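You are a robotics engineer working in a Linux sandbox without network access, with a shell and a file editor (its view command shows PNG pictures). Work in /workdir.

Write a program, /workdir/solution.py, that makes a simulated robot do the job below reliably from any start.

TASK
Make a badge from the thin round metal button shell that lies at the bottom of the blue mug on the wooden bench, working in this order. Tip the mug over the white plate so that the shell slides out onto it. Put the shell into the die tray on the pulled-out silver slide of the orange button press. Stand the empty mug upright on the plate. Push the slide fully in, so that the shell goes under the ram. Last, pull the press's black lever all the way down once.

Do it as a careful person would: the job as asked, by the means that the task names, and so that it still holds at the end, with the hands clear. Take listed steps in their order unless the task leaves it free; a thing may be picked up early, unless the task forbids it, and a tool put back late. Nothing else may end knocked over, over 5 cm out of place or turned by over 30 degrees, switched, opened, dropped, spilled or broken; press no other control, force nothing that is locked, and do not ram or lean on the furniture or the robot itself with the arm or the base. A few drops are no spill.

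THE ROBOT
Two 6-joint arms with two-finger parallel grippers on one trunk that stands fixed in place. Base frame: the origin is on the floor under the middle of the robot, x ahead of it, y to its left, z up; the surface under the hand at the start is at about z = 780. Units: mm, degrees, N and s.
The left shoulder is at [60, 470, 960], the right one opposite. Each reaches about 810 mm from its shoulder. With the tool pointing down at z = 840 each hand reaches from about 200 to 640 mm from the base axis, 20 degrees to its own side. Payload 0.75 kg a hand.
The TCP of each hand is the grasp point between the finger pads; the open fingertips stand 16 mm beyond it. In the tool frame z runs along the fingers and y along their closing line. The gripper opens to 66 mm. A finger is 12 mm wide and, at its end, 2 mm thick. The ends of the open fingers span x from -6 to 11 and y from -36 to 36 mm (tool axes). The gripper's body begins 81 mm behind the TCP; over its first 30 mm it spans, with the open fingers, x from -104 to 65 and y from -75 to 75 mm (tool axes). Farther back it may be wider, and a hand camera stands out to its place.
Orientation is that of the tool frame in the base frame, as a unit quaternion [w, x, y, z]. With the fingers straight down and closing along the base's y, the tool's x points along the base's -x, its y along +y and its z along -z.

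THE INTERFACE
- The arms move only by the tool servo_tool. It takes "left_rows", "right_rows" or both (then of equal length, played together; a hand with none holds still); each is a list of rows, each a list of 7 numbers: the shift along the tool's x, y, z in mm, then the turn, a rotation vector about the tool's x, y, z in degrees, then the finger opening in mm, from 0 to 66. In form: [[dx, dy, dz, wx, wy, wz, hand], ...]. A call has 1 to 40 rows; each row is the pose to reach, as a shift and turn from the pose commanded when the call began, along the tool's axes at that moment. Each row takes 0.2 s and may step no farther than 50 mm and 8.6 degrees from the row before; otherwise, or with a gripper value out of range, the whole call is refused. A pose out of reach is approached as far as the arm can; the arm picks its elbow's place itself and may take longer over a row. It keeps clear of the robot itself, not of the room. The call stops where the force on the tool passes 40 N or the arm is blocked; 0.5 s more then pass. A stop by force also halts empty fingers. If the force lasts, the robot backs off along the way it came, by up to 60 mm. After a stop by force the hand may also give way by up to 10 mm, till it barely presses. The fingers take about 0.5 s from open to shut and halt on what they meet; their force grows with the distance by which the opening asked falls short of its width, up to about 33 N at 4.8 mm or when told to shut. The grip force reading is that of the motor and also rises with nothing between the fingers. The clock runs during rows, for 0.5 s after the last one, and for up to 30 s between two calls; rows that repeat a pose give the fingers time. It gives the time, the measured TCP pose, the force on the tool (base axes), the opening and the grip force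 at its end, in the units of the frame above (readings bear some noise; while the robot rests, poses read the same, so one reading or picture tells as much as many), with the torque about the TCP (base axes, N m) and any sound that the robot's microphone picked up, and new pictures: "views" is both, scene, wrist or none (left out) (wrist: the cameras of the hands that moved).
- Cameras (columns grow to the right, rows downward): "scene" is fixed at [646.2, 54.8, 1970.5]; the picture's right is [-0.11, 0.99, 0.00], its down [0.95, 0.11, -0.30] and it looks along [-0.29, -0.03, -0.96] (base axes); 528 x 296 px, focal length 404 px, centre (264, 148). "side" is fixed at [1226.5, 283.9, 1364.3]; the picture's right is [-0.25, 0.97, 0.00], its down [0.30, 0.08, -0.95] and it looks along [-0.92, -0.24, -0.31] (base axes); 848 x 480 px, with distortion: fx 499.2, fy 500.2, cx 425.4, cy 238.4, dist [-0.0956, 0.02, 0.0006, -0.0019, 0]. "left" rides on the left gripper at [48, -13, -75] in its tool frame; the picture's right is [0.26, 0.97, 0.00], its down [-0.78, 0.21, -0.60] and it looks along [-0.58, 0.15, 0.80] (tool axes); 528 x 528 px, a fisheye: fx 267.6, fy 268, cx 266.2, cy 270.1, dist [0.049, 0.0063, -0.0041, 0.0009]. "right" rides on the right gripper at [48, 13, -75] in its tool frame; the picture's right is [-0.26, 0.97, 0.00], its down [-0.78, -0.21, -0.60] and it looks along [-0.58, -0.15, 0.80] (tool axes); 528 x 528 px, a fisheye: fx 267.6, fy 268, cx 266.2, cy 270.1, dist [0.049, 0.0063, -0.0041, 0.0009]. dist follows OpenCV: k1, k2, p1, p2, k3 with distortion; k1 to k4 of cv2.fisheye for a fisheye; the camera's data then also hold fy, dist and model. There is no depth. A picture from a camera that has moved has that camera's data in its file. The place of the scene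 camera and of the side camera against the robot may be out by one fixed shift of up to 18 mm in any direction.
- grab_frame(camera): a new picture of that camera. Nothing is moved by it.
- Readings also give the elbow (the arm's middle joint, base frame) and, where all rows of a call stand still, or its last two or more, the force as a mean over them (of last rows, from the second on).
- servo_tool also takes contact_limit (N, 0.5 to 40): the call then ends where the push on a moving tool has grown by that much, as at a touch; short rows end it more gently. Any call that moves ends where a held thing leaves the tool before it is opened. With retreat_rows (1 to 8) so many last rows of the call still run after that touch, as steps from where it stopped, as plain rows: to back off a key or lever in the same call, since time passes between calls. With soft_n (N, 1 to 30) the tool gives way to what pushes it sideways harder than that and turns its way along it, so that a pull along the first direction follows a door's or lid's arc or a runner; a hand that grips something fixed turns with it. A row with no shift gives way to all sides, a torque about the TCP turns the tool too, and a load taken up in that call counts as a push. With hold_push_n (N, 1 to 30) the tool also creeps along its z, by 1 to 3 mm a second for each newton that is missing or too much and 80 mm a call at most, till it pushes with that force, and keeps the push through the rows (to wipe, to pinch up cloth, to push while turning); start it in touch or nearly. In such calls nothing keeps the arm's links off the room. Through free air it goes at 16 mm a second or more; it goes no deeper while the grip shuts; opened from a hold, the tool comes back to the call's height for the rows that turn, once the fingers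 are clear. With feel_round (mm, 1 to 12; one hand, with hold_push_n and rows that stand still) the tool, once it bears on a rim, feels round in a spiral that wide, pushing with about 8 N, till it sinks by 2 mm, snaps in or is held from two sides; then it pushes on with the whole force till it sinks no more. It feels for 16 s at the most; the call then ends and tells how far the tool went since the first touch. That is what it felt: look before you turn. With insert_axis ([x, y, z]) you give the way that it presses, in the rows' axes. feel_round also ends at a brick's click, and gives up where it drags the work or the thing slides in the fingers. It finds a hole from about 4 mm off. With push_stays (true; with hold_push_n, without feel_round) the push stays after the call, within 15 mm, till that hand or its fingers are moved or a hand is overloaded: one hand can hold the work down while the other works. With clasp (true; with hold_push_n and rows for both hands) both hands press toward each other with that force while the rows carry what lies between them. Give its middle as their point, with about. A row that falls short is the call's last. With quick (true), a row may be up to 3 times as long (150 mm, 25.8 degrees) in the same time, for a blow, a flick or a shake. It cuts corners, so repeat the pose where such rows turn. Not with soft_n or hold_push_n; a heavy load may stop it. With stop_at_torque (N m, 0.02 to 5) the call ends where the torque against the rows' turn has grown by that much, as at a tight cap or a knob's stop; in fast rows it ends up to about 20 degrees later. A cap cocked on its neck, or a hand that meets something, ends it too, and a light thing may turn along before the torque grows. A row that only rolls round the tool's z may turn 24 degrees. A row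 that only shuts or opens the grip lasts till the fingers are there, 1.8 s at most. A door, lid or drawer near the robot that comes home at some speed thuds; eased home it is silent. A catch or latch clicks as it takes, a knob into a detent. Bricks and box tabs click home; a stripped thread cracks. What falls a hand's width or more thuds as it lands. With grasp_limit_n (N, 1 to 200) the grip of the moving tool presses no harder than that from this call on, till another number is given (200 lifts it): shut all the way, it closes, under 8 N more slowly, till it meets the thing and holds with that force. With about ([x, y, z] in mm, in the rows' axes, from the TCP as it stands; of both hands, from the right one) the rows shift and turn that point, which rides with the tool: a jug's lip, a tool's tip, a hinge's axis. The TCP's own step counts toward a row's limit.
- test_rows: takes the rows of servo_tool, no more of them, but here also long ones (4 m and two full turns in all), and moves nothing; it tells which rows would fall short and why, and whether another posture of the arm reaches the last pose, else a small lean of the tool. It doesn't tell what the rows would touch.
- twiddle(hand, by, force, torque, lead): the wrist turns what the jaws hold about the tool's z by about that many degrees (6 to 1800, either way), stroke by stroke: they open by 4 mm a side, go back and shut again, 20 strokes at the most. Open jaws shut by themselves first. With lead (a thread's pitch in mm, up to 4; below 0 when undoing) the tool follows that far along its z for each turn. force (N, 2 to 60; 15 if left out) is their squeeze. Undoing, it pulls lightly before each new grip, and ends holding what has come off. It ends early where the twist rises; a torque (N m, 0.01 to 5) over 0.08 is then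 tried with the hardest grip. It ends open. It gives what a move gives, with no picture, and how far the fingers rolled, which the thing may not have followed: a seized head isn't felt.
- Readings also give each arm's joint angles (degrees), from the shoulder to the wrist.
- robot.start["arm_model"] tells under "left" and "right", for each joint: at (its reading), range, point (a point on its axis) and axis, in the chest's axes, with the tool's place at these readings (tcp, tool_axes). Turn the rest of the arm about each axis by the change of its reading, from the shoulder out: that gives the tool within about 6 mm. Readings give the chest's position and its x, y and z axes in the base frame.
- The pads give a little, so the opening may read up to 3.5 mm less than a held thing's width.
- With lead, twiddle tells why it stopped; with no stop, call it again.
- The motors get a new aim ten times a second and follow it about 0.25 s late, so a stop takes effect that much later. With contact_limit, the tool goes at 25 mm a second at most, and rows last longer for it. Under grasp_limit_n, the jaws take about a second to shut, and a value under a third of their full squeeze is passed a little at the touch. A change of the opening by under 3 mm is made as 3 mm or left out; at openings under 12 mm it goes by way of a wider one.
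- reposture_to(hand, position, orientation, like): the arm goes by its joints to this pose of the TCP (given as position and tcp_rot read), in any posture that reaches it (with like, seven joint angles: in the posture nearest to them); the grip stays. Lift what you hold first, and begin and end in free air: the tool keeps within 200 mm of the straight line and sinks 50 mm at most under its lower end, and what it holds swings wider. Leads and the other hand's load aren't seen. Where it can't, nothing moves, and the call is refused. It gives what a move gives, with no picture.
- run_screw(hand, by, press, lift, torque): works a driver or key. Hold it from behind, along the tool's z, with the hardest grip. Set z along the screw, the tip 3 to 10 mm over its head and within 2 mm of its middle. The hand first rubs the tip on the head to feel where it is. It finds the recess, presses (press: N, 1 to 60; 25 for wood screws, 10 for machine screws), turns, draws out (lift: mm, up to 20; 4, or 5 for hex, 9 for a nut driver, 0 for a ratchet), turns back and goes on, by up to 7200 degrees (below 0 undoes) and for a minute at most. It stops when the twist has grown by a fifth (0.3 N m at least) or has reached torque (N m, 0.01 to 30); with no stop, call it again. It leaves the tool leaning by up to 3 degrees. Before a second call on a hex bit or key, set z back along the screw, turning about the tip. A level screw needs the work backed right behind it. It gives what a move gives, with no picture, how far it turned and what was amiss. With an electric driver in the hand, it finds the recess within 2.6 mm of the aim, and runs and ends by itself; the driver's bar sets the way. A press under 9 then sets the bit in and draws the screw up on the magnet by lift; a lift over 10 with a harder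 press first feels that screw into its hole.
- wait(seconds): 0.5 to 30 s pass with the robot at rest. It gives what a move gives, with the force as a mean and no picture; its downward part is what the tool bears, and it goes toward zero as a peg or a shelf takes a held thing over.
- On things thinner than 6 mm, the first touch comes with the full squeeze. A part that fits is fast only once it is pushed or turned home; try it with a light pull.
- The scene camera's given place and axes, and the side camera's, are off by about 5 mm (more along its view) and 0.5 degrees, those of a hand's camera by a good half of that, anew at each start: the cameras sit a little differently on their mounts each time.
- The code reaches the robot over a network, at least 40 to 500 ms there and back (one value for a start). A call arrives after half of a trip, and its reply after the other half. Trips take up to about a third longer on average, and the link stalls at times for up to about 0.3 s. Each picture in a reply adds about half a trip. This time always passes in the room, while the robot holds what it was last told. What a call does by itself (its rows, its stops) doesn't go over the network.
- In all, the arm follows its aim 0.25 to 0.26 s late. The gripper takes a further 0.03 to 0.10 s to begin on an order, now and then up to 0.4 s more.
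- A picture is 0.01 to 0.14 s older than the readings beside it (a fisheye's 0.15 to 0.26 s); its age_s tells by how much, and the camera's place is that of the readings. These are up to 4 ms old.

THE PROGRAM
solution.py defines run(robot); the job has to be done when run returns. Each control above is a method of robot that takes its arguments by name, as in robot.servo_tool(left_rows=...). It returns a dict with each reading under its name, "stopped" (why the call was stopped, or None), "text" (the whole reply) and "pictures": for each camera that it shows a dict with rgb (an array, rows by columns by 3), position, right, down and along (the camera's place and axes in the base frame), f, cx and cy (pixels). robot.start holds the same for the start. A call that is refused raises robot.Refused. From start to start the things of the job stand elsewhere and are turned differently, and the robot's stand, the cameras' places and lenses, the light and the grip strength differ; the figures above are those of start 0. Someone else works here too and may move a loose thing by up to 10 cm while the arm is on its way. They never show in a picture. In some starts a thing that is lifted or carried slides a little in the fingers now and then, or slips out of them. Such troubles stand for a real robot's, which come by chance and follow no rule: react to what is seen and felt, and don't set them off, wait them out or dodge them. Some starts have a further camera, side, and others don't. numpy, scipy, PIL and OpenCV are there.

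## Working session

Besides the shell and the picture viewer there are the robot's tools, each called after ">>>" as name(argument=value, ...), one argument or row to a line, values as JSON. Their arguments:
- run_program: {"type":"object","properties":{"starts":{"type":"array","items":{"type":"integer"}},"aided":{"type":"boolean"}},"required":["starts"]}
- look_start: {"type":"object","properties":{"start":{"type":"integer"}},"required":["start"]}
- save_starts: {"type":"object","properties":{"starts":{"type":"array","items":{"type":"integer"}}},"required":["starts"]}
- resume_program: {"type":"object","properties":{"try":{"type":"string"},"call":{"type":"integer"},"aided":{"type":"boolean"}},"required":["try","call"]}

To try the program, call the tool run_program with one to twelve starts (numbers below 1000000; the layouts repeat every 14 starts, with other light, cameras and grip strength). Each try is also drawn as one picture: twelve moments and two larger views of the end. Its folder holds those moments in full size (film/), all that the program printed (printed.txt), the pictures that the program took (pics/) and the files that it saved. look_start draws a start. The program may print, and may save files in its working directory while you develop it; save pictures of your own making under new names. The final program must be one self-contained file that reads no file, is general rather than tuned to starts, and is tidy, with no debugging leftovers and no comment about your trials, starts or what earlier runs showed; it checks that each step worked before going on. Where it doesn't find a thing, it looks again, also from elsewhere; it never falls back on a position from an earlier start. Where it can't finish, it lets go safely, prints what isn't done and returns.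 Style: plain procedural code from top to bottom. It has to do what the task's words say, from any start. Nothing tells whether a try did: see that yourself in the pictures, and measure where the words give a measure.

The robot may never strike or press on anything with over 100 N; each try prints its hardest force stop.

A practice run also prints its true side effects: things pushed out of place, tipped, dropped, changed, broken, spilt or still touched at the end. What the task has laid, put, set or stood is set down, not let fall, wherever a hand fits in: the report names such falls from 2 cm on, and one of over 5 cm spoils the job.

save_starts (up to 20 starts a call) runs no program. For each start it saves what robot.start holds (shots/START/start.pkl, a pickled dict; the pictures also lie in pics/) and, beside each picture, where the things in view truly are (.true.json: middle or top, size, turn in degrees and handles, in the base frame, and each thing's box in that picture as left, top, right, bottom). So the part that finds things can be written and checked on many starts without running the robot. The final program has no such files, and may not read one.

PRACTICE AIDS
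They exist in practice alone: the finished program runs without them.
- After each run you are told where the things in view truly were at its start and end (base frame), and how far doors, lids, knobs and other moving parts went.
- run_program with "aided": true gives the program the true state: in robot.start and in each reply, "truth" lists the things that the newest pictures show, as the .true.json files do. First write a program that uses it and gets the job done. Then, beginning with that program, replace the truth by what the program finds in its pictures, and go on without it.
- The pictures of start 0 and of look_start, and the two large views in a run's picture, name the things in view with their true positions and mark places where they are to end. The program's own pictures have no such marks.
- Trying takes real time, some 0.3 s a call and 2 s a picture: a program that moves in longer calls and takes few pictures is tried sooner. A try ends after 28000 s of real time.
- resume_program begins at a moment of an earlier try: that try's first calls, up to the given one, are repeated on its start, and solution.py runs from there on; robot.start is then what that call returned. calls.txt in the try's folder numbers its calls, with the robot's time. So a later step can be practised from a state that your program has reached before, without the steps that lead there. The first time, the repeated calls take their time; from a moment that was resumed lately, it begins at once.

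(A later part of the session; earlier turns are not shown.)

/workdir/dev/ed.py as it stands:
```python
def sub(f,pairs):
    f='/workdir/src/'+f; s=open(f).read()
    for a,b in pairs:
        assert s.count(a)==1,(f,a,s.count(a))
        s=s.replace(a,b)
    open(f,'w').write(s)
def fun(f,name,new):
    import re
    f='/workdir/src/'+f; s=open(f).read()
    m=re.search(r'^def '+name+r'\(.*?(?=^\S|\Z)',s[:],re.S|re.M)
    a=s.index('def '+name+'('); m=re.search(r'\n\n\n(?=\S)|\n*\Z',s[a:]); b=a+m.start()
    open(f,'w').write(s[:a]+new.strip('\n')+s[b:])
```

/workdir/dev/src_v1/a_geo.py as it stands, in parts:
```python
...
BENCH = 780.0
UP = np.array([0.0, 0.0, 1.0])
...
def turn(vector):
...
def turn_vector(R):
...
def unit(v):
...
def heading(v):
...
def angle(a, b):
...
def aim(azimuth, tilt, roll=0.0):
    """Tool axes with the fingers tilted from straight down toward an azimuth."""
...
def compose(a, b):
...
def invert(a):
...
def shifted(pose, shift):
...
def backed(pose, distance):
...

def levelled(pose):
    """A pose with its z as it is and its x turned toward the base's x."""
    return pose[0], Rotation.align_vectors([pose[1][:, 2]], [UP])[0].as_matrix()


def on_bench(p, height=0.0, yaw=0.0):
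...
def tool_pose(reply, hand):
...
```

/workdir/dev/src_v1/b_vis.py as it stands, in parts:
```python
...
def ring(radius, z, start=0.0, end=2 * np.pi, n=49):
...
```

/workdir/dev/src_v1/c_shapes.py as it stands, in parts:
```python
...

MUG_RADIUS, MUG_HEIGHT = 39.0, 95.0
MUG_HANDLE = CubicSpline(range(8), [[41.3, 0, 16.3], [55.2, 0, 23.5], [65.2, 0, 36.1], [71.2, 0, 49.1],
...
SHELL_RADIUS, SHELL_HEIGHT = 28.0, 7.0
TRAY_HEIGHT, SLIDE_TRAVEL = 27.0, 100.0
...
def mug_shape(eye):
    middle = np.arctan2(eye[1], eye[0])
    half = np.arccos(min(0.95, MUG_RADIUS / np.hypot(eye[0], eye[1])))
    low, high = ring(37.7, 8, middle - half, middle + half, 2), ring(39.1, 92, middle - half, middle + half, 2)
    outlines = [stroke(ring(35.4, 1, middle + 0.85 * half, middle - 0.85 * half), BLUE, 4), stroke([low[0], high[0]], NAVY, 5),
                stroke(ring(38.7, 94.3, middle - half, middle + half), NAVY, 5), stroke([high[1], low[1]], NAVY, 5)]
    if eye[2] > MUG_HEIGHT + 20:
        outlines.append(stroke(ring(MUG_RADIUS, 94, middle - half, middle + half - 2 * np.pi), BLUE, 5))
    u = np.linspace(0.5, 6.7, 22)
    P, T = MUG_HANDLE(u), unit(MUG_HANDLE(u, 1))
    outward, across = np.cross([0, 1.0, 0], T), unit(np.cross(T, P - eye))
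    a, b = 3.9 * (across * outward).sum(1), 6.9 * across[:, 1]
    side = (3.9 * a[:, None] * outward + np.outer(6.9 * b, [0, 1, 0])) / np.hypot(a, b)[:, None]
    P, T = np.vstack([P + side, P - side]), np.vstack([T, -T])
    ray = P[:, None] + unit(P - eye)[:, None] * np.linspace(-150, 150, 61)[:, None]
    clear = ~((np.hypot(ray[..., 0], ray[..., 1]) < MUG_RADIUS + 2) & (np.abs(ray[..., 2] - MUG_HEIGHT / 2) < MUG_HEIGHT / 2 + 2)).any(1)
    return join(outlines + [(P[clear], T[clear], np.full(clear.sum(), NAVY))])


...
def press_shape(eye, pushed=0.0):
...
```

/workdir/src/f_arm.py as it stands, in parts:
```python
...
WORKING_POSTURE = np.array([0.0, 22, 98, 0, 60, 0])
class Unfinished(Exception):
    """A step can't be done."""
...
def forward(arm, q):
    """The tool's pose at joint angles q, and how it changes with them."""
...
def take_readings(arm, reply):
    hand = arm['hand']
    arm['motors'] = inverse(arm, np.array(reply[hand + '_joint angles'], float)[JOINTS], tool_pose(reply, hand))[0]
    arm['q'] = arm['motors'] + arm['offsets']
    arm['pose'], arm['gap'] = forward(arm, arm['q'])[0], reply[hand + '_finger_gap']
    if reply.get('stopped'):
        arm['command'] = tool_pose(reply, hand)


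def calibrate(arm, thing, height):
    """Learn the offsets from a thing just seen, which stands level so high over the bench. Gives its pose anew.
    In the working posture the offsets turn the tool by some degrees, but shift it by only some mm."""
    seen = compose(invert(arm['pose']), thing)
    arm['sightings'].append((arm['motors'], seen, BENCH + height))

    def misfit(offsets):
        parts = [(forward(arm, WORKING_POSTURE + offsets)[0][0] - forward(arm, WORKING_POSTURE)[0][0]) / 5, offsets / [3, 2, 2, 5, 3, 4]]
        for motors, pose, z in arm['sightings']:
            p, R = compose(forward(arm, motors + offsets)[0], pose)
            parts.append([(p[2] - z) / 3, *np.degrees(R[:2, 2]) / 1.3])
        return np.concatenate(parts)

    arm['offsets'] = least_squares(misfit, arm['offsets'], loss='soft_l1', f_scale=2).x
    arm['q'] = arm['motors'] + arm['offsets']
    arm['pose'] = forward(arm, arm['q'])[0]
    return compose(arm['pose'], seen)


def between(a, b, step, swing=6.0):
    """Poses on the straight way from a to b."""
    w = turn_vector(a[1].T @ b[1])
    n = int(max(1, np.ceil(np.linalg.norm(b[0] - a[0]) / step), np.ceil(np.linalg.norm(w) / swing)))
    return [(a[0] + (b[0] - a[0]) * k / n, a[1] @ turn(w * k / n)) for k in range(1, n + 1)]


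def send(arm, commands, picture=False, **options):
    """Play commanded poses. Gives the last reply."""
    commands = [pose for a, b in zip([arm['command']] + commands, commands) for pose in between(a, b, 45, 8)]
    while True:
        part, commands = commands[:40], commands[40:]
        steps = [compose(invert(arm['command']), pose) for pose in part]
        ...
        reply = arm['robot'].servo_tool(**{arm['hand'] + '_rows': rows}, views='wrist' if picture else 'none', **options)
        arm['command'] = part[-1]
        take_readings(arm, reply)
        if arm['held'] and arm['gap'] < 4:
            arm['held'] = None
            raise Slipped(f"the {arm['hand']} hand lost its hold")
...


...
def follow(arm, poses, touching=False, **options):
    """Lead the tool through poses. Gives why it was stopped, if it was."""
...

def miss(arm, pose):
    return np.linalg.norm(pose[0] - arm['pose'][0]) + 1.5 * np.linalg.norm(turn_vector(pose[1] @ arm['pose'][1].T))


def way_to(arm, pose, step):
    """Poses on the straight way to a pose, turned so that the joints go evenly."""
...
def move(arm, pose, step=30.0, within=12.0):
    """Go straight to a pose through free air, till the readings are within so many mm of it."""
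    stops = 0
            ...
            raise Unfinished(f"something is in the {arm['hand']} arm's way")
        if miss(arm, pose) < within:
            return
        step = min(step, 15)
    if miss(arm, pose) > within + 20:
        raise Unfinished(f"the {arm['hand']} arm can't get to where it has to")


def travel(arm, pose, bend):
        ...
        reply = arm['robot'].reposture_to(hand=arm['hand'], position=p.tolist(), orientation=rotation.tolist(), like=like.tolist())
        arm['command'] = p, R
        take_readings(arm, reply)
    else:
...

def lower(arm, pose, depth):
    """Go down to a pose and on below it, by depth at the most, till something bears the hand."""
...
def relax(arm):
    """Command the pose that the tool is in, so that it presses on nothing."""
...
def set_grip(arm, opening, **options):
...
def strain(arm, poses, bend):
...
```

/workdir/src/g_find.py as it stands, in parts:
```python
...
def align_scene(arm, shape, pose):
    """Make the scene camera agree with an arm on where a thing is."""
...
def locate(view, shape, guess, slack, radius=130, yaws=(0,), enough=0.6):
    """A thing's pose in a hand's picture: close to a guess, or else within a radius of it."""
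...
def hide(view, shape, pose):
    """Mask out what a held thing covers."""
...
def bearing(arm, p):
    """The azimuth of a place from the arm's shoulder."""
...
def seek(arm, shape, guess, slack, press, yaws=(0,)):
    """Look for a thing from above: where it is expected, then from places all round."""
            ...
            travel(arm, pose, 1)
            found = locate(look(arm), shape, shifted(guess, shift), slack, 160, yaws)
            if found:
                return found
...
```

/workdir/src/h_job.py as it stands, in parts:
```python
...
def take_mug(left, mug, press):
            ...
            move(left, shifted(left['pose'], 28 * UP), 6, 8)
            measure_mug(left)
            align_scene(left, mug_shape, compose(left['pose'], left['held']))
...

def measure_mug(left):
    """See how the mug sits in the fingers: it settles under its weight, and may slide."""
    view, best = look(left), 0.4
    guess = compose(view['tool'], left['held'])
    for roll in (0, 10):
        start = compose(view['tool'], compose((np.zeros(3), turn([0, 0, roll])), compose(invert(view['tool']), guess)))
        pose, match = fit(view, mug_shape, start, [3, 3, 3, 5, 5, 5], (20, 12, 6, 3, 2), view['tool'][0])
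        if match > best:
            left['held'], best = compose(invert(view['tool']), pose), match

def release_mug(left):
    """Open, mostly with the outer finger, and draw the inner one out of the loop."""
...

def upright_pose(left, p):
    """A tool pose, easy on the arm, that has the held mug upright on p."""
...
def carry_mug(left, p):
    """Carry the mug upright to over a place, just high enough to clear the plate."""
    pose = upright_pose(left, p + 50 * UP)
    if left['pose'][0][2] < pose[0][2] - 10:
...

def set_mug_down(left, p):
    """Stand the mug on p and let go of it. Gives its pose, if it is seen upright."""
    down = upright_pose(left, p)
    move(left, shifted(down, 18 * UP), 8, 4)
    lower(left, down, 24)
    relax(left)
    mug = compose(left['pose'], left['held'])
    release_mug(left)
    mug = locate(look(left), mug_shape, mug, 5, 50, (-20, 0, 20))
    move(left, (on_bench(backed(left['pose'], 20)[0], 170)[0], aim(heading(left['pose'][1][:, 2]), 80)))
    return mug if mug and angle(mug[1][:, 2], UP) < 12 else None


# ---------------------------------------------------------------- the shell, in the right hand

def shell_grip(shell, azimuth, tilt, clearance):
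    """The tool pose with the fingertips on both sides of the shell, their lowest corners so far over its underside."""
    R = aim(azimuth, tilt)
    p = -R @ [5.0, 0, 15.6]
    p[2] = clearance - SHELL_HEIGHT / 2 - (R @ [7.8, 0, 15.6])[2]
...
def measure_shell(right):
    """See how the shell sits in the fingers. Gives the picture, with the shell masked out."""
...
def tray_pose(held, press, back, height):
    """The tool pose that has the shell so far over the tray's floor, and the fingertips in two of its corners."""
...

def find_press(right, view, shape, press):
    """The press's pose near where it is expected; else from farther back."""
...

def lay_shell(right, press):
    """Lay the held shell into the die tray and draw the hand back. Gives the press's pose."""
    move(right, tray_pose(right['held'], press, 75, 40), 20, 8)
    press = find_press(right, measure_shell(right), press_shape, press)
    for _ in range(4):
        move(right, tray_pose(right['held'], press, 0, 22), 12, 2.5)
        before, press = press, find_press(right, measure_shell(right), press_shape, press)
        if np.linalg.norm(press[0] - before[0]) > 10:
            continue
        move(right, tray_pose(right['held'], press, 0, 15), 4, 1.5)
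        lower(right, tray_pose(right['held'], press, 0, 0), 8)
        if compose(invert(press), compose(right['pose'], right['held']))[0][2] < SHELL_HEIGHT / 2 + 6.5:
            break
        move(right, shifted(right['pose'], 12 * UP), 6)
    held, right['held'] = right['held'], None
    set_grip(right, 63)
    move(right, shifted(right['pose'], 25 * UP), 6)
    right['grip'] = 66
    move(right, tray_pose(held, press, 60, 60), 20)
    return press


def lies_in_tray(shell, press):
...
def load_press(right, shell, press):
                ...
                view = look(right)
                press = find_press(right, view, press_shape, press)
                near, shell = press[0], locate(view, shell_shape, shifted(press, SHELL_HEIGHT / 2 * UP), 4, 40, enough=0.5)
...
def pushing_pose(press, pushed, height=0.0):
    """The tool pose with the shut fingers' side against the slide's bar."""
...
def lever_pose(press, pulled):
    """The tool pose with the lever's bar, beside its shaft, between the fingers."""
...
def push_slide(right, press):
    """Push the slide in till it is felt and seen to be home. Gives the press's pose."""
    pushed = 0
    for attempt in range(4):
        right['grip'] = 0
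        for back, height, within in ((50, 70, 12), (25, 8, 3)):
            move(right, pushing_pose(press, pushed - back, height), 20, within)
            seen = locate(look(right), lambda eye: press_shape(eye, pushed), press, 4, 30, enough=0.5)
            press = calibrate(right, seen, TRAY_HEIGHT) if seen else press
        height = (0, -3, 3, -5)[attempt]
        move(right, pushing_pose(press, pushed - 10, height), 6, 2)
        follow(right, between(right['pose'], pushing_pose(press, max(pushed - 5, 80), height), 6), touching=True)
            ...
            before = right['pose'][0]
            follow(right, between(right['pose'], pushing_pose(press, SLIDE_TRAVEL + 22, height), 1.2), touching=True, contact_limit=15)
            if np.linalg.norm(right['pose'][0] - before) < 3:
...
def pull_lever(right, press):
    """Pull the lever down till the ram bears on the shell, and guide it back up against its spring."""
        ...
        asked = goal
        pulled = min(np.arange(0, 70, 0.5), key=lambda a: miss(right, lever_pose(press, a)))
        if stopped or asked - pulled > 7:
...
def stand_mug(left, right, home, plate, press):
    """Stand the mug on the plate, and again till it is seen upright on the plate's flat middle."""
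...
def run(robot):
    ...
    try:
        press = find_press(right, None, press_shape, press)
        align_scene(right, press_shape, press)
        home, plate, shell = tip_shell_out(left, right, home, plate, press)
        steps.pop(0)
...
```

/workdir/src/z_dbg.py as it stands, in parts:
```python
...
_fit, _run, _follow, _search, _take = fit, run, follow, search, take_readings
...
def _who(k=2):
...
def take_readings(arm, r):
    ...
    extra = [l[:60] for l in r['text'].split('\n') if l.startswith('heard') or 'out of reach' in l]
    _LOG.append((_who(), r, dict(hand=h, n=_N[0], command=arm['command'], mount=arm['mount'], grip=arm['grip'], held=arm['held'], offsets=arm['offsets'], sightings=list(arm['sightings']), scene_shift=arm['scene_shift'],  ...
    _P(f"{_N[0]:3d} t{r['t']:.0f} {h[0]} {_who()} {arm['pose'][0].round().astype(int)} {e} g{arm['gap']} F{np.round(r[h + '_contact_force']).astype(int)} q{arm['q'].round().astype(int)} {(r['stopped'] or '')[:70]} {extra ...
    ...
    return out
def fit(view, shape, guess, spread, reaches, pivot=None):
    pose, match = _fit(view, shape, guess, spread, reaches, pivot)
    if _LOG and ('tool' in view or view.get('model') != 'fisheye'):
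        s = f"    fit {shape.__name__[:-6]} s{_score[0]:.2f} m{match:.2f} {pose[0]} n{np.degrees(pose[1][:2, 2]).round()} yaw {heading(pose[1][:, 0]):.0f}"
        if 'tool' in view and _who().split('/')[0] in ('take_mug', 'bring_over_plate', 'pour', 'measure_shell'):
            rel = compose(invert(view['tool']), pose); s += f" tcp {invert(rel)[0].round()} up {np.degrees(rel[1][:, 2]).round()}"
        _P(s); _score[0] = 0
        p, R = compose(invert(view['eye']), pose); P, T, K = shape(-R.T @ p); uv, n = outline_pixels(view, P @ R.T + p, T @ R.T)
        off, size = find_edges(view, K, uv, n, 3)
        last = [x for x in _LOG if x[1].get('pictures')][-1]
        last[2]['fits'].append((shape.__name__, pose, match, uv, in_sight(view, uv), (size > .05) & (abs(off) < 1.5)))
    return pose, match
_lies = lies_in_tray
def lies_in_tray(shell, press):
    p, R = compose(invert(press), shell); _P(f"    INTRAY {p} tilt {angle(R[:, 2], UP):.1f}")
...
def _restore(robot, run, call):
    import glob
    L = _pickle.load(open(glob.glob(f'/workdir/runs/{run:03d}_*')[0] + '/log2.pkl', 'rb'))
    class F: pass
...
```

View /workdir/m.png

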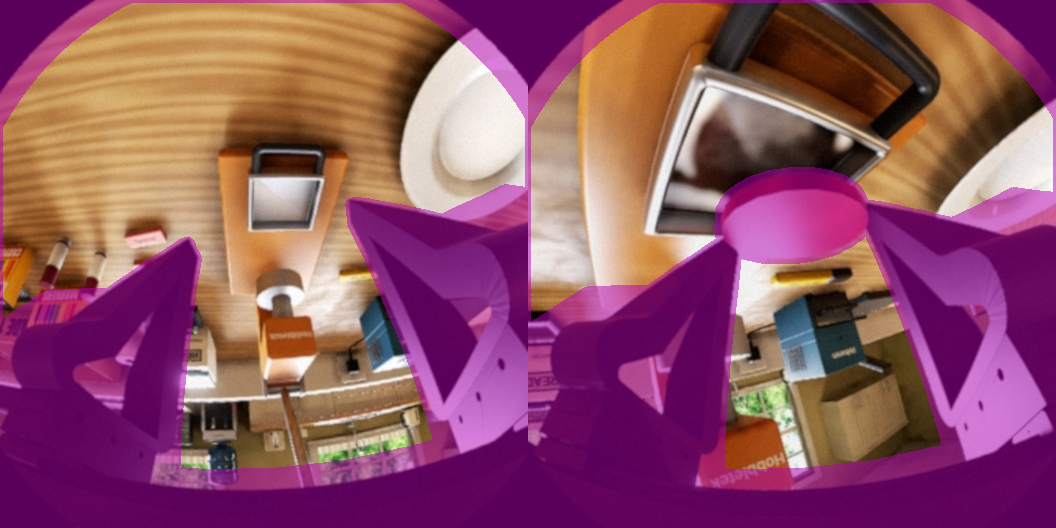

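```bash
cd /workdir; python - <<'E'
exec(open('/workdir/dev/ed.py').read())
fun('f_arm.py','calibrate','''
def calibrate(arm, thing, height):
    """Learn the offsets from a thing just seen, which stands level so high over the bench. Gives its pose anew.
    Sightings of a thing that has stayed in place have to agree with each other, too.
    In the working posture the offsets turn the tool by some degrees, but shift it by only some mm."""
    def placed(sighting, offsets):
        return compose(forward(arm, sighting[0] + offsets)[0], sighting[1])

    def misfit(offsets):
        parts = [(forward(arm, WORKING_POSTURE + offsets)[0][0] - forward(arm, WORKING_POSTURE)[0][0]) / 5, offsets / [3, 2, 2, 5, 3, 4]]
        for z, group in arm['sightings']:
            poses = [placed(sighting, offsets) for sighting in group]
            table = np.array([[*p / 2, *np.degrees(R[:2, 2]) / 1.5, *np.degrees(R[:2, 0]) / 2] for p, R in poses])
            due = table.mean(0)
            due[2:5] = z / 2, 0, 0
            parts.append((table - due).ravel())
        return np.concatenate(parts)

    if not arm['sightings'] or apart(thing, placed(arm['sightings'][-1][1][-1], arm['offsets'])) > 35:
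        arm['sightings'].append((BENCH + height, []))
    latest = arm['motors'], compose(invert(arm['pose']), thing)
    arm['sightings'][-1][1].append(latest)
    arm['offsets'] = least_squares(misfit, arm['offsets'], loss='soft_l1', f_scale=2).x
    arm['q'] = arm['motors'] + arm['offsets']
    arm['pose'] = forward(arm, arm['q'])[0]
    return placed(latest, arm['offsets'])
''')
sub('a_geo.py',[('def levelled(pose):','''def apart(a, b):
    """How far two poses differ, in mm, with a degree counted as 1.5 mm."""
    return np.linalg.norm(a[0] - b[0]) + 1.5 * np.linalg.norm(turn_vector(a[1] @ b[1].T))


def levelled(pose):''')])
sub('f_arm.py',[('''def miss(arm, pose):
    return np.linalg.norm(pose[0] - arm['pose'][0]) + 1.5 * np.linalg.norm(turn_vector(pose[1] @ arm['pose'][1].T))


''',''),
("if miss(arm, pose) < within:","if apart(arm['pose'], pose) < within:"),
("if miss(arm, pose) > within + 20:","if apart(arm['pose'], pose) > within + 20:"),
('''    if reply.get('stopped'):
        arm['command'] = tool_pose(reply, hand)
''',''),
('''        arm['command'] = part[-1]
        take_readings(arm, reply)
''','''        arm['command'] = left_command(arm, reply, part)
        take_readings(arm, reply)
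'''),
('''        arm['command'] = p, R
''','''        arm['command'] = left_command(arm, reply, [(p, R)])
'''),
('def send(arm,','''def left_command(arm, reply, commands):
    """The pose that stays commanded after a call: its last, or after a stop the one as far as the tool got."""
    measured = tool_pose(reply, arm['hand'])
    if "on the row's line" in (reply['stopped'] or ''):
        way = unit(commands[-1][0] - arm['command'][0])
        nearest = min(commands, key=lambda pose: abs((measured[0] - pose[0]) @ way))
        return shifted(nearest, way * ((measured[0] - nearest[0]) @ way))
    return measured if reply['stopped'] else commands[-1]


def send(arm,''')])
s=open('/workdir/src/f_arm.py').read().replace('left_command','resting_command');open('/workdir/src/f_arm.py','w').write(s)
sub('c_shapes.py',[("MUG_RADIUS, MUG_HEIGHT = 39.0, 95.0","MUG_RADIUS, MUG_FOOT, MUG_HEIGHT = 39.0, 35.4, 95.0"),("ring(35.4, 1,","ring(MUG_FOOT, 1,")])
sub('g_find.py',[("""            found = locate(look(arm), shape, shifted(guess, shift), slack, 160, yaws)
""","""            view = look(arm)
            if arm['held']:
                view = hide(view, shell_shape, compose(view['tool'], arm['held']))
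            found = locate(view, shape, shifted(guess, shift), slack, 160, yaws)
""")])
fun('h_job.py','measure_mug','''
def measure_mug(left):
    """See how the mug sits in the fingers: it sags and swings under its weight, and may slide."""
    view = look(left)
    starts = [compose(view['tool'], compose((np.zeros(3), turn([0, swing, roll])), left['held'])) for swing in (0, 10, -10) for roll in (0, 8)]
    pose, match = max((fit(view, mug_shape, start, [3, 3, 3, 5, 5, 5], (20, 12, 6, 3, 2), view['tool'][0]) for start in starts), key=lambda entry: entry[1])
    if match > 0.4:
        left['held'] = compose(invert(view['tool']), pose)
''')
fun('h_job.py','upright_pose','''
def standing_poses(left, p):
    """The tool poses in which the held mug lands and in which it stands on p. The fingers must slope
    down to it, to keep the hand off the plate; so a mug that has swung in the pinch lands on the edge
    of its foot, and is rolled upright over that edge."""
    up = left['held'][1][:, 2]
    swing = max(0, 26 - heading([-up[0], -up[2]]))
    righted = compose((np.zeros(3), turn([0, -swing, 0])), left['held'])
    poses = [compose((p, turn([0, 0, bearing(left, p) + 95 + more])), invert(righted)) for more in (30, 40, 20, 50, 10, 0)]
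    standing = min(poses, key=lambda pose: strain(left, [pose], -1) // 1)
    hanging, upright = compose(standing, left['held']), compose(standing, righted)
    edge = min(ring(MUG_FOOT, 0), key=lambda point: hanging[1][2] @ point)
    return shifted(standing, upright[0] - hanging[0] + (upright[1] - hanging[1]) @ edge), standing
''')
sub('h_job.py',[("pose = upright_pose(left, p + 50 * UP)","pose = shifted(standing_poses(left, p)[0], 48 * UP)"),
('"""Carry the mug upright to over a place','"""Carry the mug to over a place'),
("miss(right, lever_pose(press, a))","apart(right['pose'], lever_pose(press, a))")])
fun('h_job.py','set_mug_down','''
def set_mug_down(left, p):
    """Stand the mug on p and let go of it. Gives its pose, if it is seen upright."""
    for _ in range(3):
        landing, standing = standing_poses(left, p)
        move(left, shifted(landing, 18 * UP), 8, 4)
        follow(left, between(left['pose'], shifted(landing, 4 * UP), 3) + between(shifted(landing, 4 * UP), standing, 2), touching=True)
        lower(left, standing, 24)
        relax(left)
        measure_mug(left)
        mug = compose(left['pose'], left['held'])
        if angle(mug[1][:, 2], UP) < 10:
            break
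    release_mug(left)
    mug = locate(look(left), mug_shape, mug, 5, 70, range(-60, 61, 15))
    move(left, shifted(backed(left['pose'], 30), 20 * UP), 12)
    move(left, (on_bench(left['pose'][0], 170)[0], aim(heading(left['pose'][1][:, 2]), 75)))
    return mug if mug and angle(mug[1][:, 2], UP) < 12 else None
''')
fun('h_job.py','find_press','''
def find_press(right, view, press):
    """The press's pose near where it is expected in a picture; else from farther back."""
    press = view and locate(view, press_shape, press, 4, 40, (-8, 0, 8), 0.55) or seek(right, press_shape, press, 4, press, range(-30, 31, 6))
    if press is None:
        raise Unfinished("can't find the press")
    return calibrate(right, press, TRAY_HEIGHT)


def survey_press(right, press):
    """Find the press from above, then from the side that the shell will come from."""
    press = find_press(right, None, press)
    align_scene(right, press_shape, press)
    move(right, compose(press, (np.array([-40.0, -40, 85]), aim(45, 36))))
    return find_press(right, look(right), press)
''')
fun('h_job.py','lay_shell','''
def lay_shell(right, press):
    """Lay the held shell into the die tray and draw the hand back. Gives the press's pose."""
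    move(right, tray_pose(right['held'], press, 25, 60), 20, 8)
    press = find_press(right, measure_shell(right), press)
    for _ in range(4):
        move(right, tray_pose(right['held'], press, 0, 24), 12, 2.5)
        before, press = press, find_press(right, measure_shell(right), press)
        if np.linalg.norm(press[0] - before[0]) > 10:
            continue
        move(right, tray_pose(right['held'], press, 0, 15), 4, 1.5)
        lower(right, tray_pose(right['held'], press, 0, 0), 8)
        if compose(invert(press), compose(right['pose'], right['held']))[0][2] < SHELL_HEIGHT / 2 + 6.5:
            break
        move(right, shifted(right['pose'], 12 * UP), 6)
    held, right['held'] = right['held'], None
    set_grip(right, 63)
    move(right, shifted(right['pose'], 25 * UP), 6)
    right['grip'] = 66
    move(right, tray_pose(held, press, 60, 60), 20)
    return press
''')
sub('h_job.py',[("find_press(right, view, press_shape, press)","find_press(right, view, press)"),
("        press = find_press(right, None, press_shape, press)\n        align_scene(right, press_shape, press)\n","        press = survey_press(right, press)\n"),
("""        for back, height, within in ((50, 70, 12), (25, 8, 3)):
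            move(right, pushing_pose(press, pushed - back, height), 20, within)
            seen = locate(look(right), lambda eye: press_shape(eye, pushed), press, 4, 30, enough=0.5)
            press = calibrate(right, seen, TRAY_HEIGHT) if seen else press
        height = (0, -3, 3, -5)[attempt]
""","""        move(right, pushing_pose(press, pushed - 50, 70), 20)
        seen = locate(look(right), lambda eye: press_shape(eye, pushed), press, 4, 30, enough=0.5)
        press = calibrate(right, seen, TRAY_HEIGHT) if seen else press
        press = press[0], turn([0, 0, heading(press[1][:, 0])])
        move(right, pushing_pose(press, pushed - 25, 8), 20, 4)
"""),
("    for attempt in range(4):\n        right['grip'] = 0","    for height in (1, -2, 4, -4):\n        right['grip'] = 0"),
("contact_limit=15","contact_limit=11")])
sub('z_dbg.py',[("sightings=list(arm['sightings'])","sightings=[(z, list(g)) for z, g in arm['sightings']]"),
("""def fit(view, shape, guess, spread, reaches, pivot=None):
    pose, match = _fit(view, shape, guess, spread, reaches, pivot)
    if _LOG and (""","""def fit(view, shape, guess, spread, reaches, pivot=None):
    pose, match = _fit(view, shape, guess, spread, reaches, pivot)
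    if _sys._getframe(1).f_code.co_name != '<genexpr>': _note(view, shape, pose, match)
    return pose, match
_measure = measure_mug
def measure_mug(left):
    global look
    old, seen = look, []
    look = lambda arm: seen.append(old(arm)) or seen[0]
    try: _measure(left)
    finally: look = old
    pose = compose(seen[0]['tool'], left['held']); _note(seen[0], mug_shape, pose, _fit(seen[0], mug_shape, pose, [1] * 6, ())[1], True)
def _note(view, shape, pose, match, held=False):
    if _LOG and ("""),
("        if 'tool' in view and _who().split('/')[0] in ('take_mug', 'bring_over_plate', 'pour', 'measure_shell'):","        if held or 'measure_shell' in _who() and shape is shell_shape:"),
("(abs(off) < 1.5)))\n    return pose, match\n","(abs(off) < 1.5)))\n"),
])
E
sh mk.sh; cat > dev/x3.py <<'E'
def _resume(robot):
    left, right, fits = _restore(robot, '012_start4', 82)
    left['sightings'] = []; right['sightings'] = []
    press = fits['press_shape']
    stand_mug(left, right, on_bench([520, 280]), np.array([461., 37, 786]), press)
    press = push_slide(right, press)
    pull_lever(right, press)
E
sed -i "s|glob.glob(f'/workdir/runs/{run:03d}_\*')\[0\] + '/log2.pkl'|f'/workdir/runs/{run}/log2.pkl'|" src/z_dbg.py; sh mk.sh x dev/x3.py; sed -n 80,84p runs/012_start4/calls.txt | cut -c1-120
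```

```text
1246 solution.py
1253 solution.py
80 140.1 s servo_tool
81 141.0 s servo_tool
82 142.3 s servo_tool
83 142.5 s grab_frame
84 146.3 s servo_tool
```

>>> resume_program(
  try="012_start4",
  call=82,
  aided=true,
)

```text
start 4: the program ran to its end; ended at 269 s after 66 calls; force stops 0; side effects: none; picture: runs/013_start4/film.png
truly, at the start (base frame, mm): mug middle [520.0, 298.0, 827.0], turned 90.0 degrees; dinner plate middle [461.0, 37.0, 792.0], turned 177.0 degrees; button shell middle [520.0, 280.0, 790.0], turned 90.0 degrees; button press die slide inside top [600.0, -200.0, 807.0], turned -90.0 degrees; button press die slide middle [591.0, -200.0, 808.0], slid to 100.0 (shut 0.0, open 100.0); button press lever middle [682.0, -200.0, 1065.0], turned to -0.0 degrees (shut 0.0, open 48.0)
truly, at the end (base frame, mm): mug middle [460.0, 53.0, 834.0], turned 71.0 degrees; dinner plate middle [461.0, 37.0, 792.0], turned 177.0 degrees; button shell middle [702.0, -200.0, 810.0], turned -142.0 degrees; button press die slide inside top [700.0, -200.0, 807.0], turned -90.0 degrees; button press die slide middle [691.0, -200.0, 808.0], slid to 0.0 (shut 0.0, open 100.0); button press lever middle [682.0, -200.0, 1065.0], turned to -0.0 degrees (shut 0.0, open 48.0); button press ram middle [700.0, -200.0, 874.0], slid to 0.0 (shut 0.0, open 35.0); pencil middle [661.0, 264.0, 783.0], turned -52.0 degrees; button press middle [675.0, -200.0, 875.0], turned -90.0 degrees; pencil middle [693.0, 264.0, 783.0], turned 89.0 degrees; pencil middle [732.0, 264.0, 783.0], turned 95.0 degrees; cupboard key middle [680.0, 407.0, 782.0], turned 180.0 degrees; block eraser middle [670.0, -370.0, 785.0], turned 100.0 degrees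; pencil middle [763.0, 264.0, 783.0], turned 82.0 degrees
truly, parts that move: button press die slide slides from 0 (shut) to 100 (open) mm: 100 at the start, -0 to 100 on the way, 0 at the end; button press lever turns from 0 (shut) to 48 (open) degrees: -0 at the start, -0 to 43.9 on the way, -0 at the end; button press ram slides from 0 (shut) to 35 (open) mm: 0 at the start, 0 to 30.4 on the way, 0 at the end; electric pencil sharpener shavings drawer slides from 0 (shut) to 55 (open) mm: 0 at the start, 0 to 0 on the way, 0 at the end
```

```bash
cd /workdir; cat > dev/tr.sh <<'E'
# usage: tr.sh run start from to [width]
awk -v a=$3 -v b=$4 '/^ *[0-9]+ (t[0-9]|scene)/{n=$1} n>=a&&n<=b' /workdir/runs/$1_start$2/trace.txt | sed -E 's/ \| lever -?0.0//; s/ +/ /g; s/\[ /[/g; s/ \]/]/g; s/plate \[[^|]*\| //; s/\| slide 100.0//; s/stopped in row ([0-9]+) \([a-z ]*\): the force on the tool/STOP\1/' | cut -c1-${5:-150}
E
sh dev/tr.sh 013 4 84 150 | sed -E 's/\| shell.*//' | grep -v "pull_lever/move\|fit <l s0.00"
```

```text
 84 scene bring_over_plate/find_plate
 TRUE mug [525, 298, 876] y104 t3 z827 
 fit plate s1.00 m1.00 [458.7 43.1 780.8] n[0. 0.] yaw 0
 85 t148 l carry_mug/move [496 110 878] err [-3.1 1.5 -14.8] 2d g7.8 F[-10 11 3] q[50 31 105 69 -34 -38] 
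 86 t149 l carry_mug/move [497 110 881] err [-1.9 1. -12.1] 1d g7.8 F[-2 3 -9] q[50 31 105 68 -35 -37] 
 87 t150 l carry_mug/move [500 110 889] err [1. 1.6 -3.6] 0d g7.8 F[0 -2 -13] q[50 30 105 68 -35 -37] 
 88 t151 l measure_mug/look [500 110 890] g7.8 F[0 -2 -12] q[50 30 105 68 -35 -37] 
 TRUE mug [485, 53, 887] y76 t16 z829 
 fit mug s0.00 m0.64 [467.9 47.5 839.] n[14. -6.] yaw 76 tcp [70. -3. 51.] up [-55. -12. -10.]
 89 scene bring_over_plate/find_plate
 TRUE mug [485, 53, 887] y76 t16 z829 
 fit plate s0.99 m0.95 [459.1 42.4 780.7] n[0. 0.] yaw 0
 90 t153 l set_mug_down/move [492 110 860] err [-2.8 1.7 -0.7] 1d g7.8 F[2 -4 4] q[50 33 108 58 -36 -24] 
 91 t154 l set_mug_down/move [494 110 859] err [-0.3 2.1 -1.1] 1d g7.8 F[-10 11 4] q[50 33 107 60 -36 -25] 
 92 t159 l stand_mug/set_mug_down [481 112 838] err [4.9 0.9 1.5] 2d g7.8 F[8 -4 1] q[51 36 109 55 -40 -17] 
 93 t160 l set_mug_down/lower [481 111 838] err [4.4 0.7 5.1] 2d g7.8 F[-2 6 8] q[51 36 109 55 -40 -17] 
 94 t161 l set_mug_down/relax [480 111 838] g7.8 F[-4 6 -5] q[51 36 109 55 -40 -17] 
 95 t162 l measure_mug/look [480 111 838] g7.8 F[-4 5 -4] q[52 36 109 55 -40 -17] 
 TRUE mug [465, 53, 839] y76 t16 z778 
 fit mug s0.00 m0.65 [446.5 44.8 794.8] n[14. 0.] yaw 72 tcp [69. 0. 51.] up [-55. -10. -11.]
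 96 t164 l set_mug_down/move [490 108 861] err [-0.3 -1.1 0.8] 1d g7.8 F[-1 2 -14] q[52 34 105 68 -40 -30] 
 97 t167 l stand_mug/set_mug_down [478 111 840] err [5.4 0.3 2.8] 2d g7.8 F[8 -5 0] q[54 37 107 65 -43 -24] 
 98 t169 l set_mug_down/lower [477 111 839] err [4.4 1. 6.2] 2d g7.8 F[2 2 8] q[54 37 107 66 -43 -24] 
 99 t170 l set_mug_down/relax [477 111 839] g7.8 F[-5 6 -3] q[54 37 107 66 -43 -24] 
100 t171 l measure_mug/look [477 111 840] g7.8 F[-4 5 -4] q[54 37 107 66 -43 -24] 
 TRUE mug [467, 52, 839] y82 t16 z779 
 fit mug s0.00 m0.69 [450.2 43.2 794.4] n[14. 0.] yaw 77 tcp [69. 0. 51.] up [-55. -10. -11.]
101 t173 l set_mug_down/move [492 108 860] err [1.5 -1.2 -0.1] 0d g7.8 F[-2 1 -14] q[52 35 105 69 -40 -32] 
102 t176 l stand_mug/set_mug_down [478 111 840] err [5.2 0.3 2.9] 2d g7.8 F[8 -6 1] q[54 37 107 65 -43 -24] 
103 t178 l set_mug_down/lower [477 111 839] err [4.4 0.7 5.8] 2d g7.8 F[2 1 6] q[54 37 107 65 -43 -23] 
104 t179 l set_mug_down/relax [478 110 840] g7.8 F[1 -4 -4] q[54 37 107 65 -43 -23] 
105 t180 l measure_mug/look [478 110 840] g7.8 F[1 -4 -4] q[54 37 107 65 -43 -23] 
 TRUE mug [467, 51, 839] y81 t16 z779 
 fit mug s0.00 m0.69 [449.4 43. 794.3] n[14. -0.] yaw 76 tcp [69. 0. 51.] up [-55. -10. -10.]
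106 t182 l set_mug_down/release_mug [480 110 848] err [2. -4.6 8.9] 2d g25.7 F[10 -13 -11] q[53 36 107 63 -43 -22] 
107 t184 l set_mug_down/release_mug [454 117 861] err [2.9 -2.2 9.7] 2d g25.7 F[10 -11 -12] q[56 32 113 65 -46 -21] 
108 t185 l release_mug/move [423 122 878] err [3.2 -3.1 12.4] 2d g49.5 F[9 -11 -10] q[60 27 118 69 -48 -22] 
109 t187 l release_mug/move [420 126 866] err [-0.6 0.9 0.5] 0d g49.5 F[2 -1 4] q[60 28 118 69 -48 -22] 
110 t188 l set_mug_down/look [419 127 866] g49.5 F[1 -2 6] q[60 28 118 69 -47 -22] 
 TRUE mug [460, 53, 834] y71 t0 z786 
 fit mug s0.66 m0.92 [454.6 45.8 784.1] n[-1. -0.] yaw 69
111 t190 l set_mug_down/move [393 130 901] err [0.4 -1.8 2.6] 0d g49.5 F[8 -11 -9] q[63 20 122 76 -49 -27] 
112 t191 l set_mug_down/move [392 130 950] err [-1. 0.3 -0.1] 0d g49.5 F[8 -12 -7] q[65 16 123 71 -56 -39] 
113 t193 l stand_mug/move [371 238 994] err [-0.6 -1.8 4.5] 1d g49.5 F[5 -13 -6] q[58 -7 144 66 -50 -39] 
114 scene stand_mug/find_plate
 TRUE mug [460, 53, 834] y71 t0 z786 
 fit plate s1.00 m1.00 [458.6 43. 780.8] n[0. 0.] yaw 0
115 t196 r push_slide/move [474 -199 880] err [1.1 -1.7 -4.3] 1d g0.0 F[16 12 -5] q[41 21 102 -35 38 -24] 
116 t197 r push_slide/look [475 -199 880] g0.0 F[14 12 -4] q[41 21 102 -35 38 -24] 
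 TRUE mug [460, 53, 834] y71 t0 z786 
 fit <l s0.36 m0.62 [603.9 -202.4 804.] n[0. 0.] yaw -0
 CAL [604.4 -203. 806.8] n[0. 0.] yaw -0 d[0.5 -0.4 0.3 -1.3 -0.7 1.5]
117 t200 r push_slide/move [500 -201 824] err [2.1 -1.2 -1.3] 1d g0.0 F[-13 -9 5] q[39 31 99 -38 32 -22] 
118 t201 r push_slide/move [512 -200 819] err [-0.4 -0.2 0.4] 0d g0.0 F[-14 -9 5] q[38 33 97 -36 31 -24] 
119 t205 r _resume/push_slide [601 -202 817] err [-1.8 -2.6 -1.1] 1d g0.0 F[-21 -12 3] q[31 45 73 -24 39 -43] 
120 t210 r _resume/push_slide [621 -203 817] err [-23.9 -2.8 -1.1] 1d g0.0 F[2 0 1] q[30 48 66 -22 42 -47] STOP20 changed by as mu 
121 t211 r _resume/push_slide [620 -203 818] err [-24.3 -3.4 -0.6] 2d g0.0 F[9 6 1] q[30 48 66 -21 43 -48] STOP3 changed by as muc 
122 t213 r push_slide/move [582 -195 836] err [-0.6 4.3 3.4] 1d g0.0 F[22 13 -6] q[33 40 79 -25 37 -41] 
123 t215 r push_slide/move [490 -199 970] err [-2.1 1.1 2.9] 1d g49.9 F[16 13 -2] q[39 16 91 -24 51 -39] 
124 t218 r push_slide/move [573 -224 1151] err [-2.9 -0.2 2.5] 0d g49.9 F[-14 -8 -6] q[36 12 76 -44 47 -37] 
125 t218 r push_slide/look [574 -225 1152] g49.9 F[-11 -7 -5] q[36 12 76 -44 47 -37] 
 TRUE mug [460, 53, 834] y71 t0 z786 
 fit loaded_press s0.69 m0.79 [590.7 -205.4 808.9] n[2. 0.] yaw -0
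 CAL [602.8 -200.2 807.] n[-1. 0.] yaw -0 d[0.8 -0.4 0.6 -2. -1.3 2.5]
126 t222 r push_slide/move [490 -195 969] err [0.4 0.8 3.4] 1d g49.9 F[3 1 5] q[40 16 91 -25 51 -38] 
127 t224 r push_slide/move [563 -198 890] err [3.2 -1.6 2.7] 1d g0.0 F[-14 -9 2] q[34 32 82 -25 43 -40] 
128 t225 r push_slide/look [564 -198 890] g0.0 F[-10 -6 2] q[34 32 82 -25 43 -40] 
 TRUE mug [460, 53, 834] y71 t0 z786 
 fit <l s0.47 m0.70 [605.9 -200.1 808.4] n[-0. -0.] yaw 0
 CAL [606.1 -200. 807.4] n[-0. 0.] yaw -0 d[1. -0.1 0.3 -2.6 -0.9 3.1]
129 t228 r push_slide/move [587 -196 827] err [-2.2 0.7 0.6] 0d g0.0 F[-18 -10 4] q[33 42 77 -26 38 -40] 
130 t229 r push_slide/move [605 -196 815] err [0.9 0.3 -1.3] 0d g0.0 F[-22 -12 4] q[32 46 72 -25 39 -42] 
131 t230 r _resume/push_slide [609 -196 816] err [-0.1 0.9 0.3] 0d g0.0 F[-22 -12 3] q[31 46 70 -24 39 -43] 
132 t235 r _resume/push_slide [627 -197 815] err [-19.2 0.4 -1.] 1d g0.0 F[-2 -2 1] q[30 50 63 -22 43 -46] STOP18 changed by as mu 
133 t236 r _resume/push_slide [627 -196 817] err [-19.4 0.8 0.8] 1d g0.0 F[10 6 4] q[30 50 63 -21 44 -47] STOP3 changed by as muc 
134 t238 r push_slide/move [584 -197 833] err [-0.2 -0.7 0.5] 0d g0.0 F[20 13 -6] q[33 41 78 -26 39 -40] 
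135 t240 r push_slide/move [493 -195 970] err [-1.8 1.6 2.2] 0d g50.3 F[16 13 -2] q[40 17 90 -24 52 -39] 
136 t243 r push_slide/move [575 -218 1155] err [-2.6 3.1 5.8] 1d g50.3 F[-15 -9 -6] q[36 13 74 -44 47 -36] 
137 t243 r push_slide/look [576 -217 1156] g50.3 F[-11 -8 -5] q[36 13 74 -44 47 -36] 
 TRUE mug [460, 53, 834] y71 t0 z786 
 fit loaded_press s0.86 m0.93 [602.5 -199.7 806.8] n[-0. 0.] yaw -0
 CAL [603.3 -199. 806.8] n[-0. 0.] yaw -0 d[1.1 -0.1 0.4 -2.8 -1.1 3.2]
140 t250 r pull_lever/set_grip [653 -220 1103] g18.3 F[-21 -13 -2] q[31 27 62 -42 43 -40] 
141 t255 r _resume/pull_lever [590 -220 1013] err [1. -0.2 8.9] 1d g18.3 F[10 5 7] q[35 19 93 -71 32 -4] 
142 t257 r _resume/pull_lever [585 -219 978] err [0.3 0. 12.6] 1d g18.3 F[2 1 11] q[35 21 97 -82 30 9] 
143 t258 r _resume/pull_lever [585 -219 977] err [0.4 -0. 24.8] 2d g18.3 F[-5 0 16] q[36 22 98 -85 31 13] 
144 t259 r pull_lever/set_grip [585 -220 977] g18.3 F[-5 -1 17] q[36 22 98 -85 31 13] 
145 t264 r _resume/pull_lever [649 -220 1097] err [-1.2 -0.5 -7.8] 1d g17.6 F[-21 -12 -4] q[31 27 64 -43 42 -39] 
146 t266 r pull_lever/set_grip [649 -220 1097] g49.5 F[0 0 -1] q[31 27 64 -43 42 -39] 
```

```bash
cd /workdir; ls; ls src dev runs; cat mk.sh; wc -l src/*
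```

```text
dev
m.png
m2.png
m_scene.png
m_side.png
mk.sh
mont.py
pics
runs
shots
solution.py
src
start0
summ.py
dev:
a1.py
a2.py
a3.py
a4.py
a5.py
a6.py
a7.py
b1.py
b2.py
b3.pkl
b3.py
b4.py
base.py
c1.py
c2.py
c3.py
c4.py
c5.py
c6.py
c7.py
c8.py
c9.py
cam.py
e1.py
e2.py
e3.py
e4.py
e5.py
ed.py
fit.py
g1.py
g10.py
g2.py
g3.pkl
g3.py
g4.py
g5.py
g6.py
g7.py
g8.py
g9.py
ik.py
m1.pkl
m1.py
m2.py
press_set.pkl
sh.py
src_v1
t.py
tools.py
tr.sh
x1.py
x1a.py
x1b.py
x2.py
x3.py

runs:
002_start0
003_start0
004_start0
005_start0
006_start0
007_start0
008_start0
009_start0
010_start0
011_start0
011_start7
012_start10
012_start12
012_start4
012_start7
012_start8
012_start9
013_start4

src:
a_geo.py
b_vis.py
c_shapes.py
d_fit.py
e_eye.py
f_arm.py
g_find.py
h_job.py
z_dbg.py
cd /workdir; if [ "$1" = final ]; then cat src/[a-y]_*.py > solution.py; else cat src/[a-z]_*.py $2 > solution.py || exit 1; fi; python -c "import ast;ast.parse(open('solution.py').read())"; wc -l solution.py
  103 src/a_geo.py
   77 src/b_vis.py
   72 src/c_shapes.py
   86 src/d_fit.py
   34 src/e_eye.py
  219 src/f_arm.py
   85 src/g_find.py
  470 src/h_job.py
  100 src/z_dbg.py
 1246 total
```

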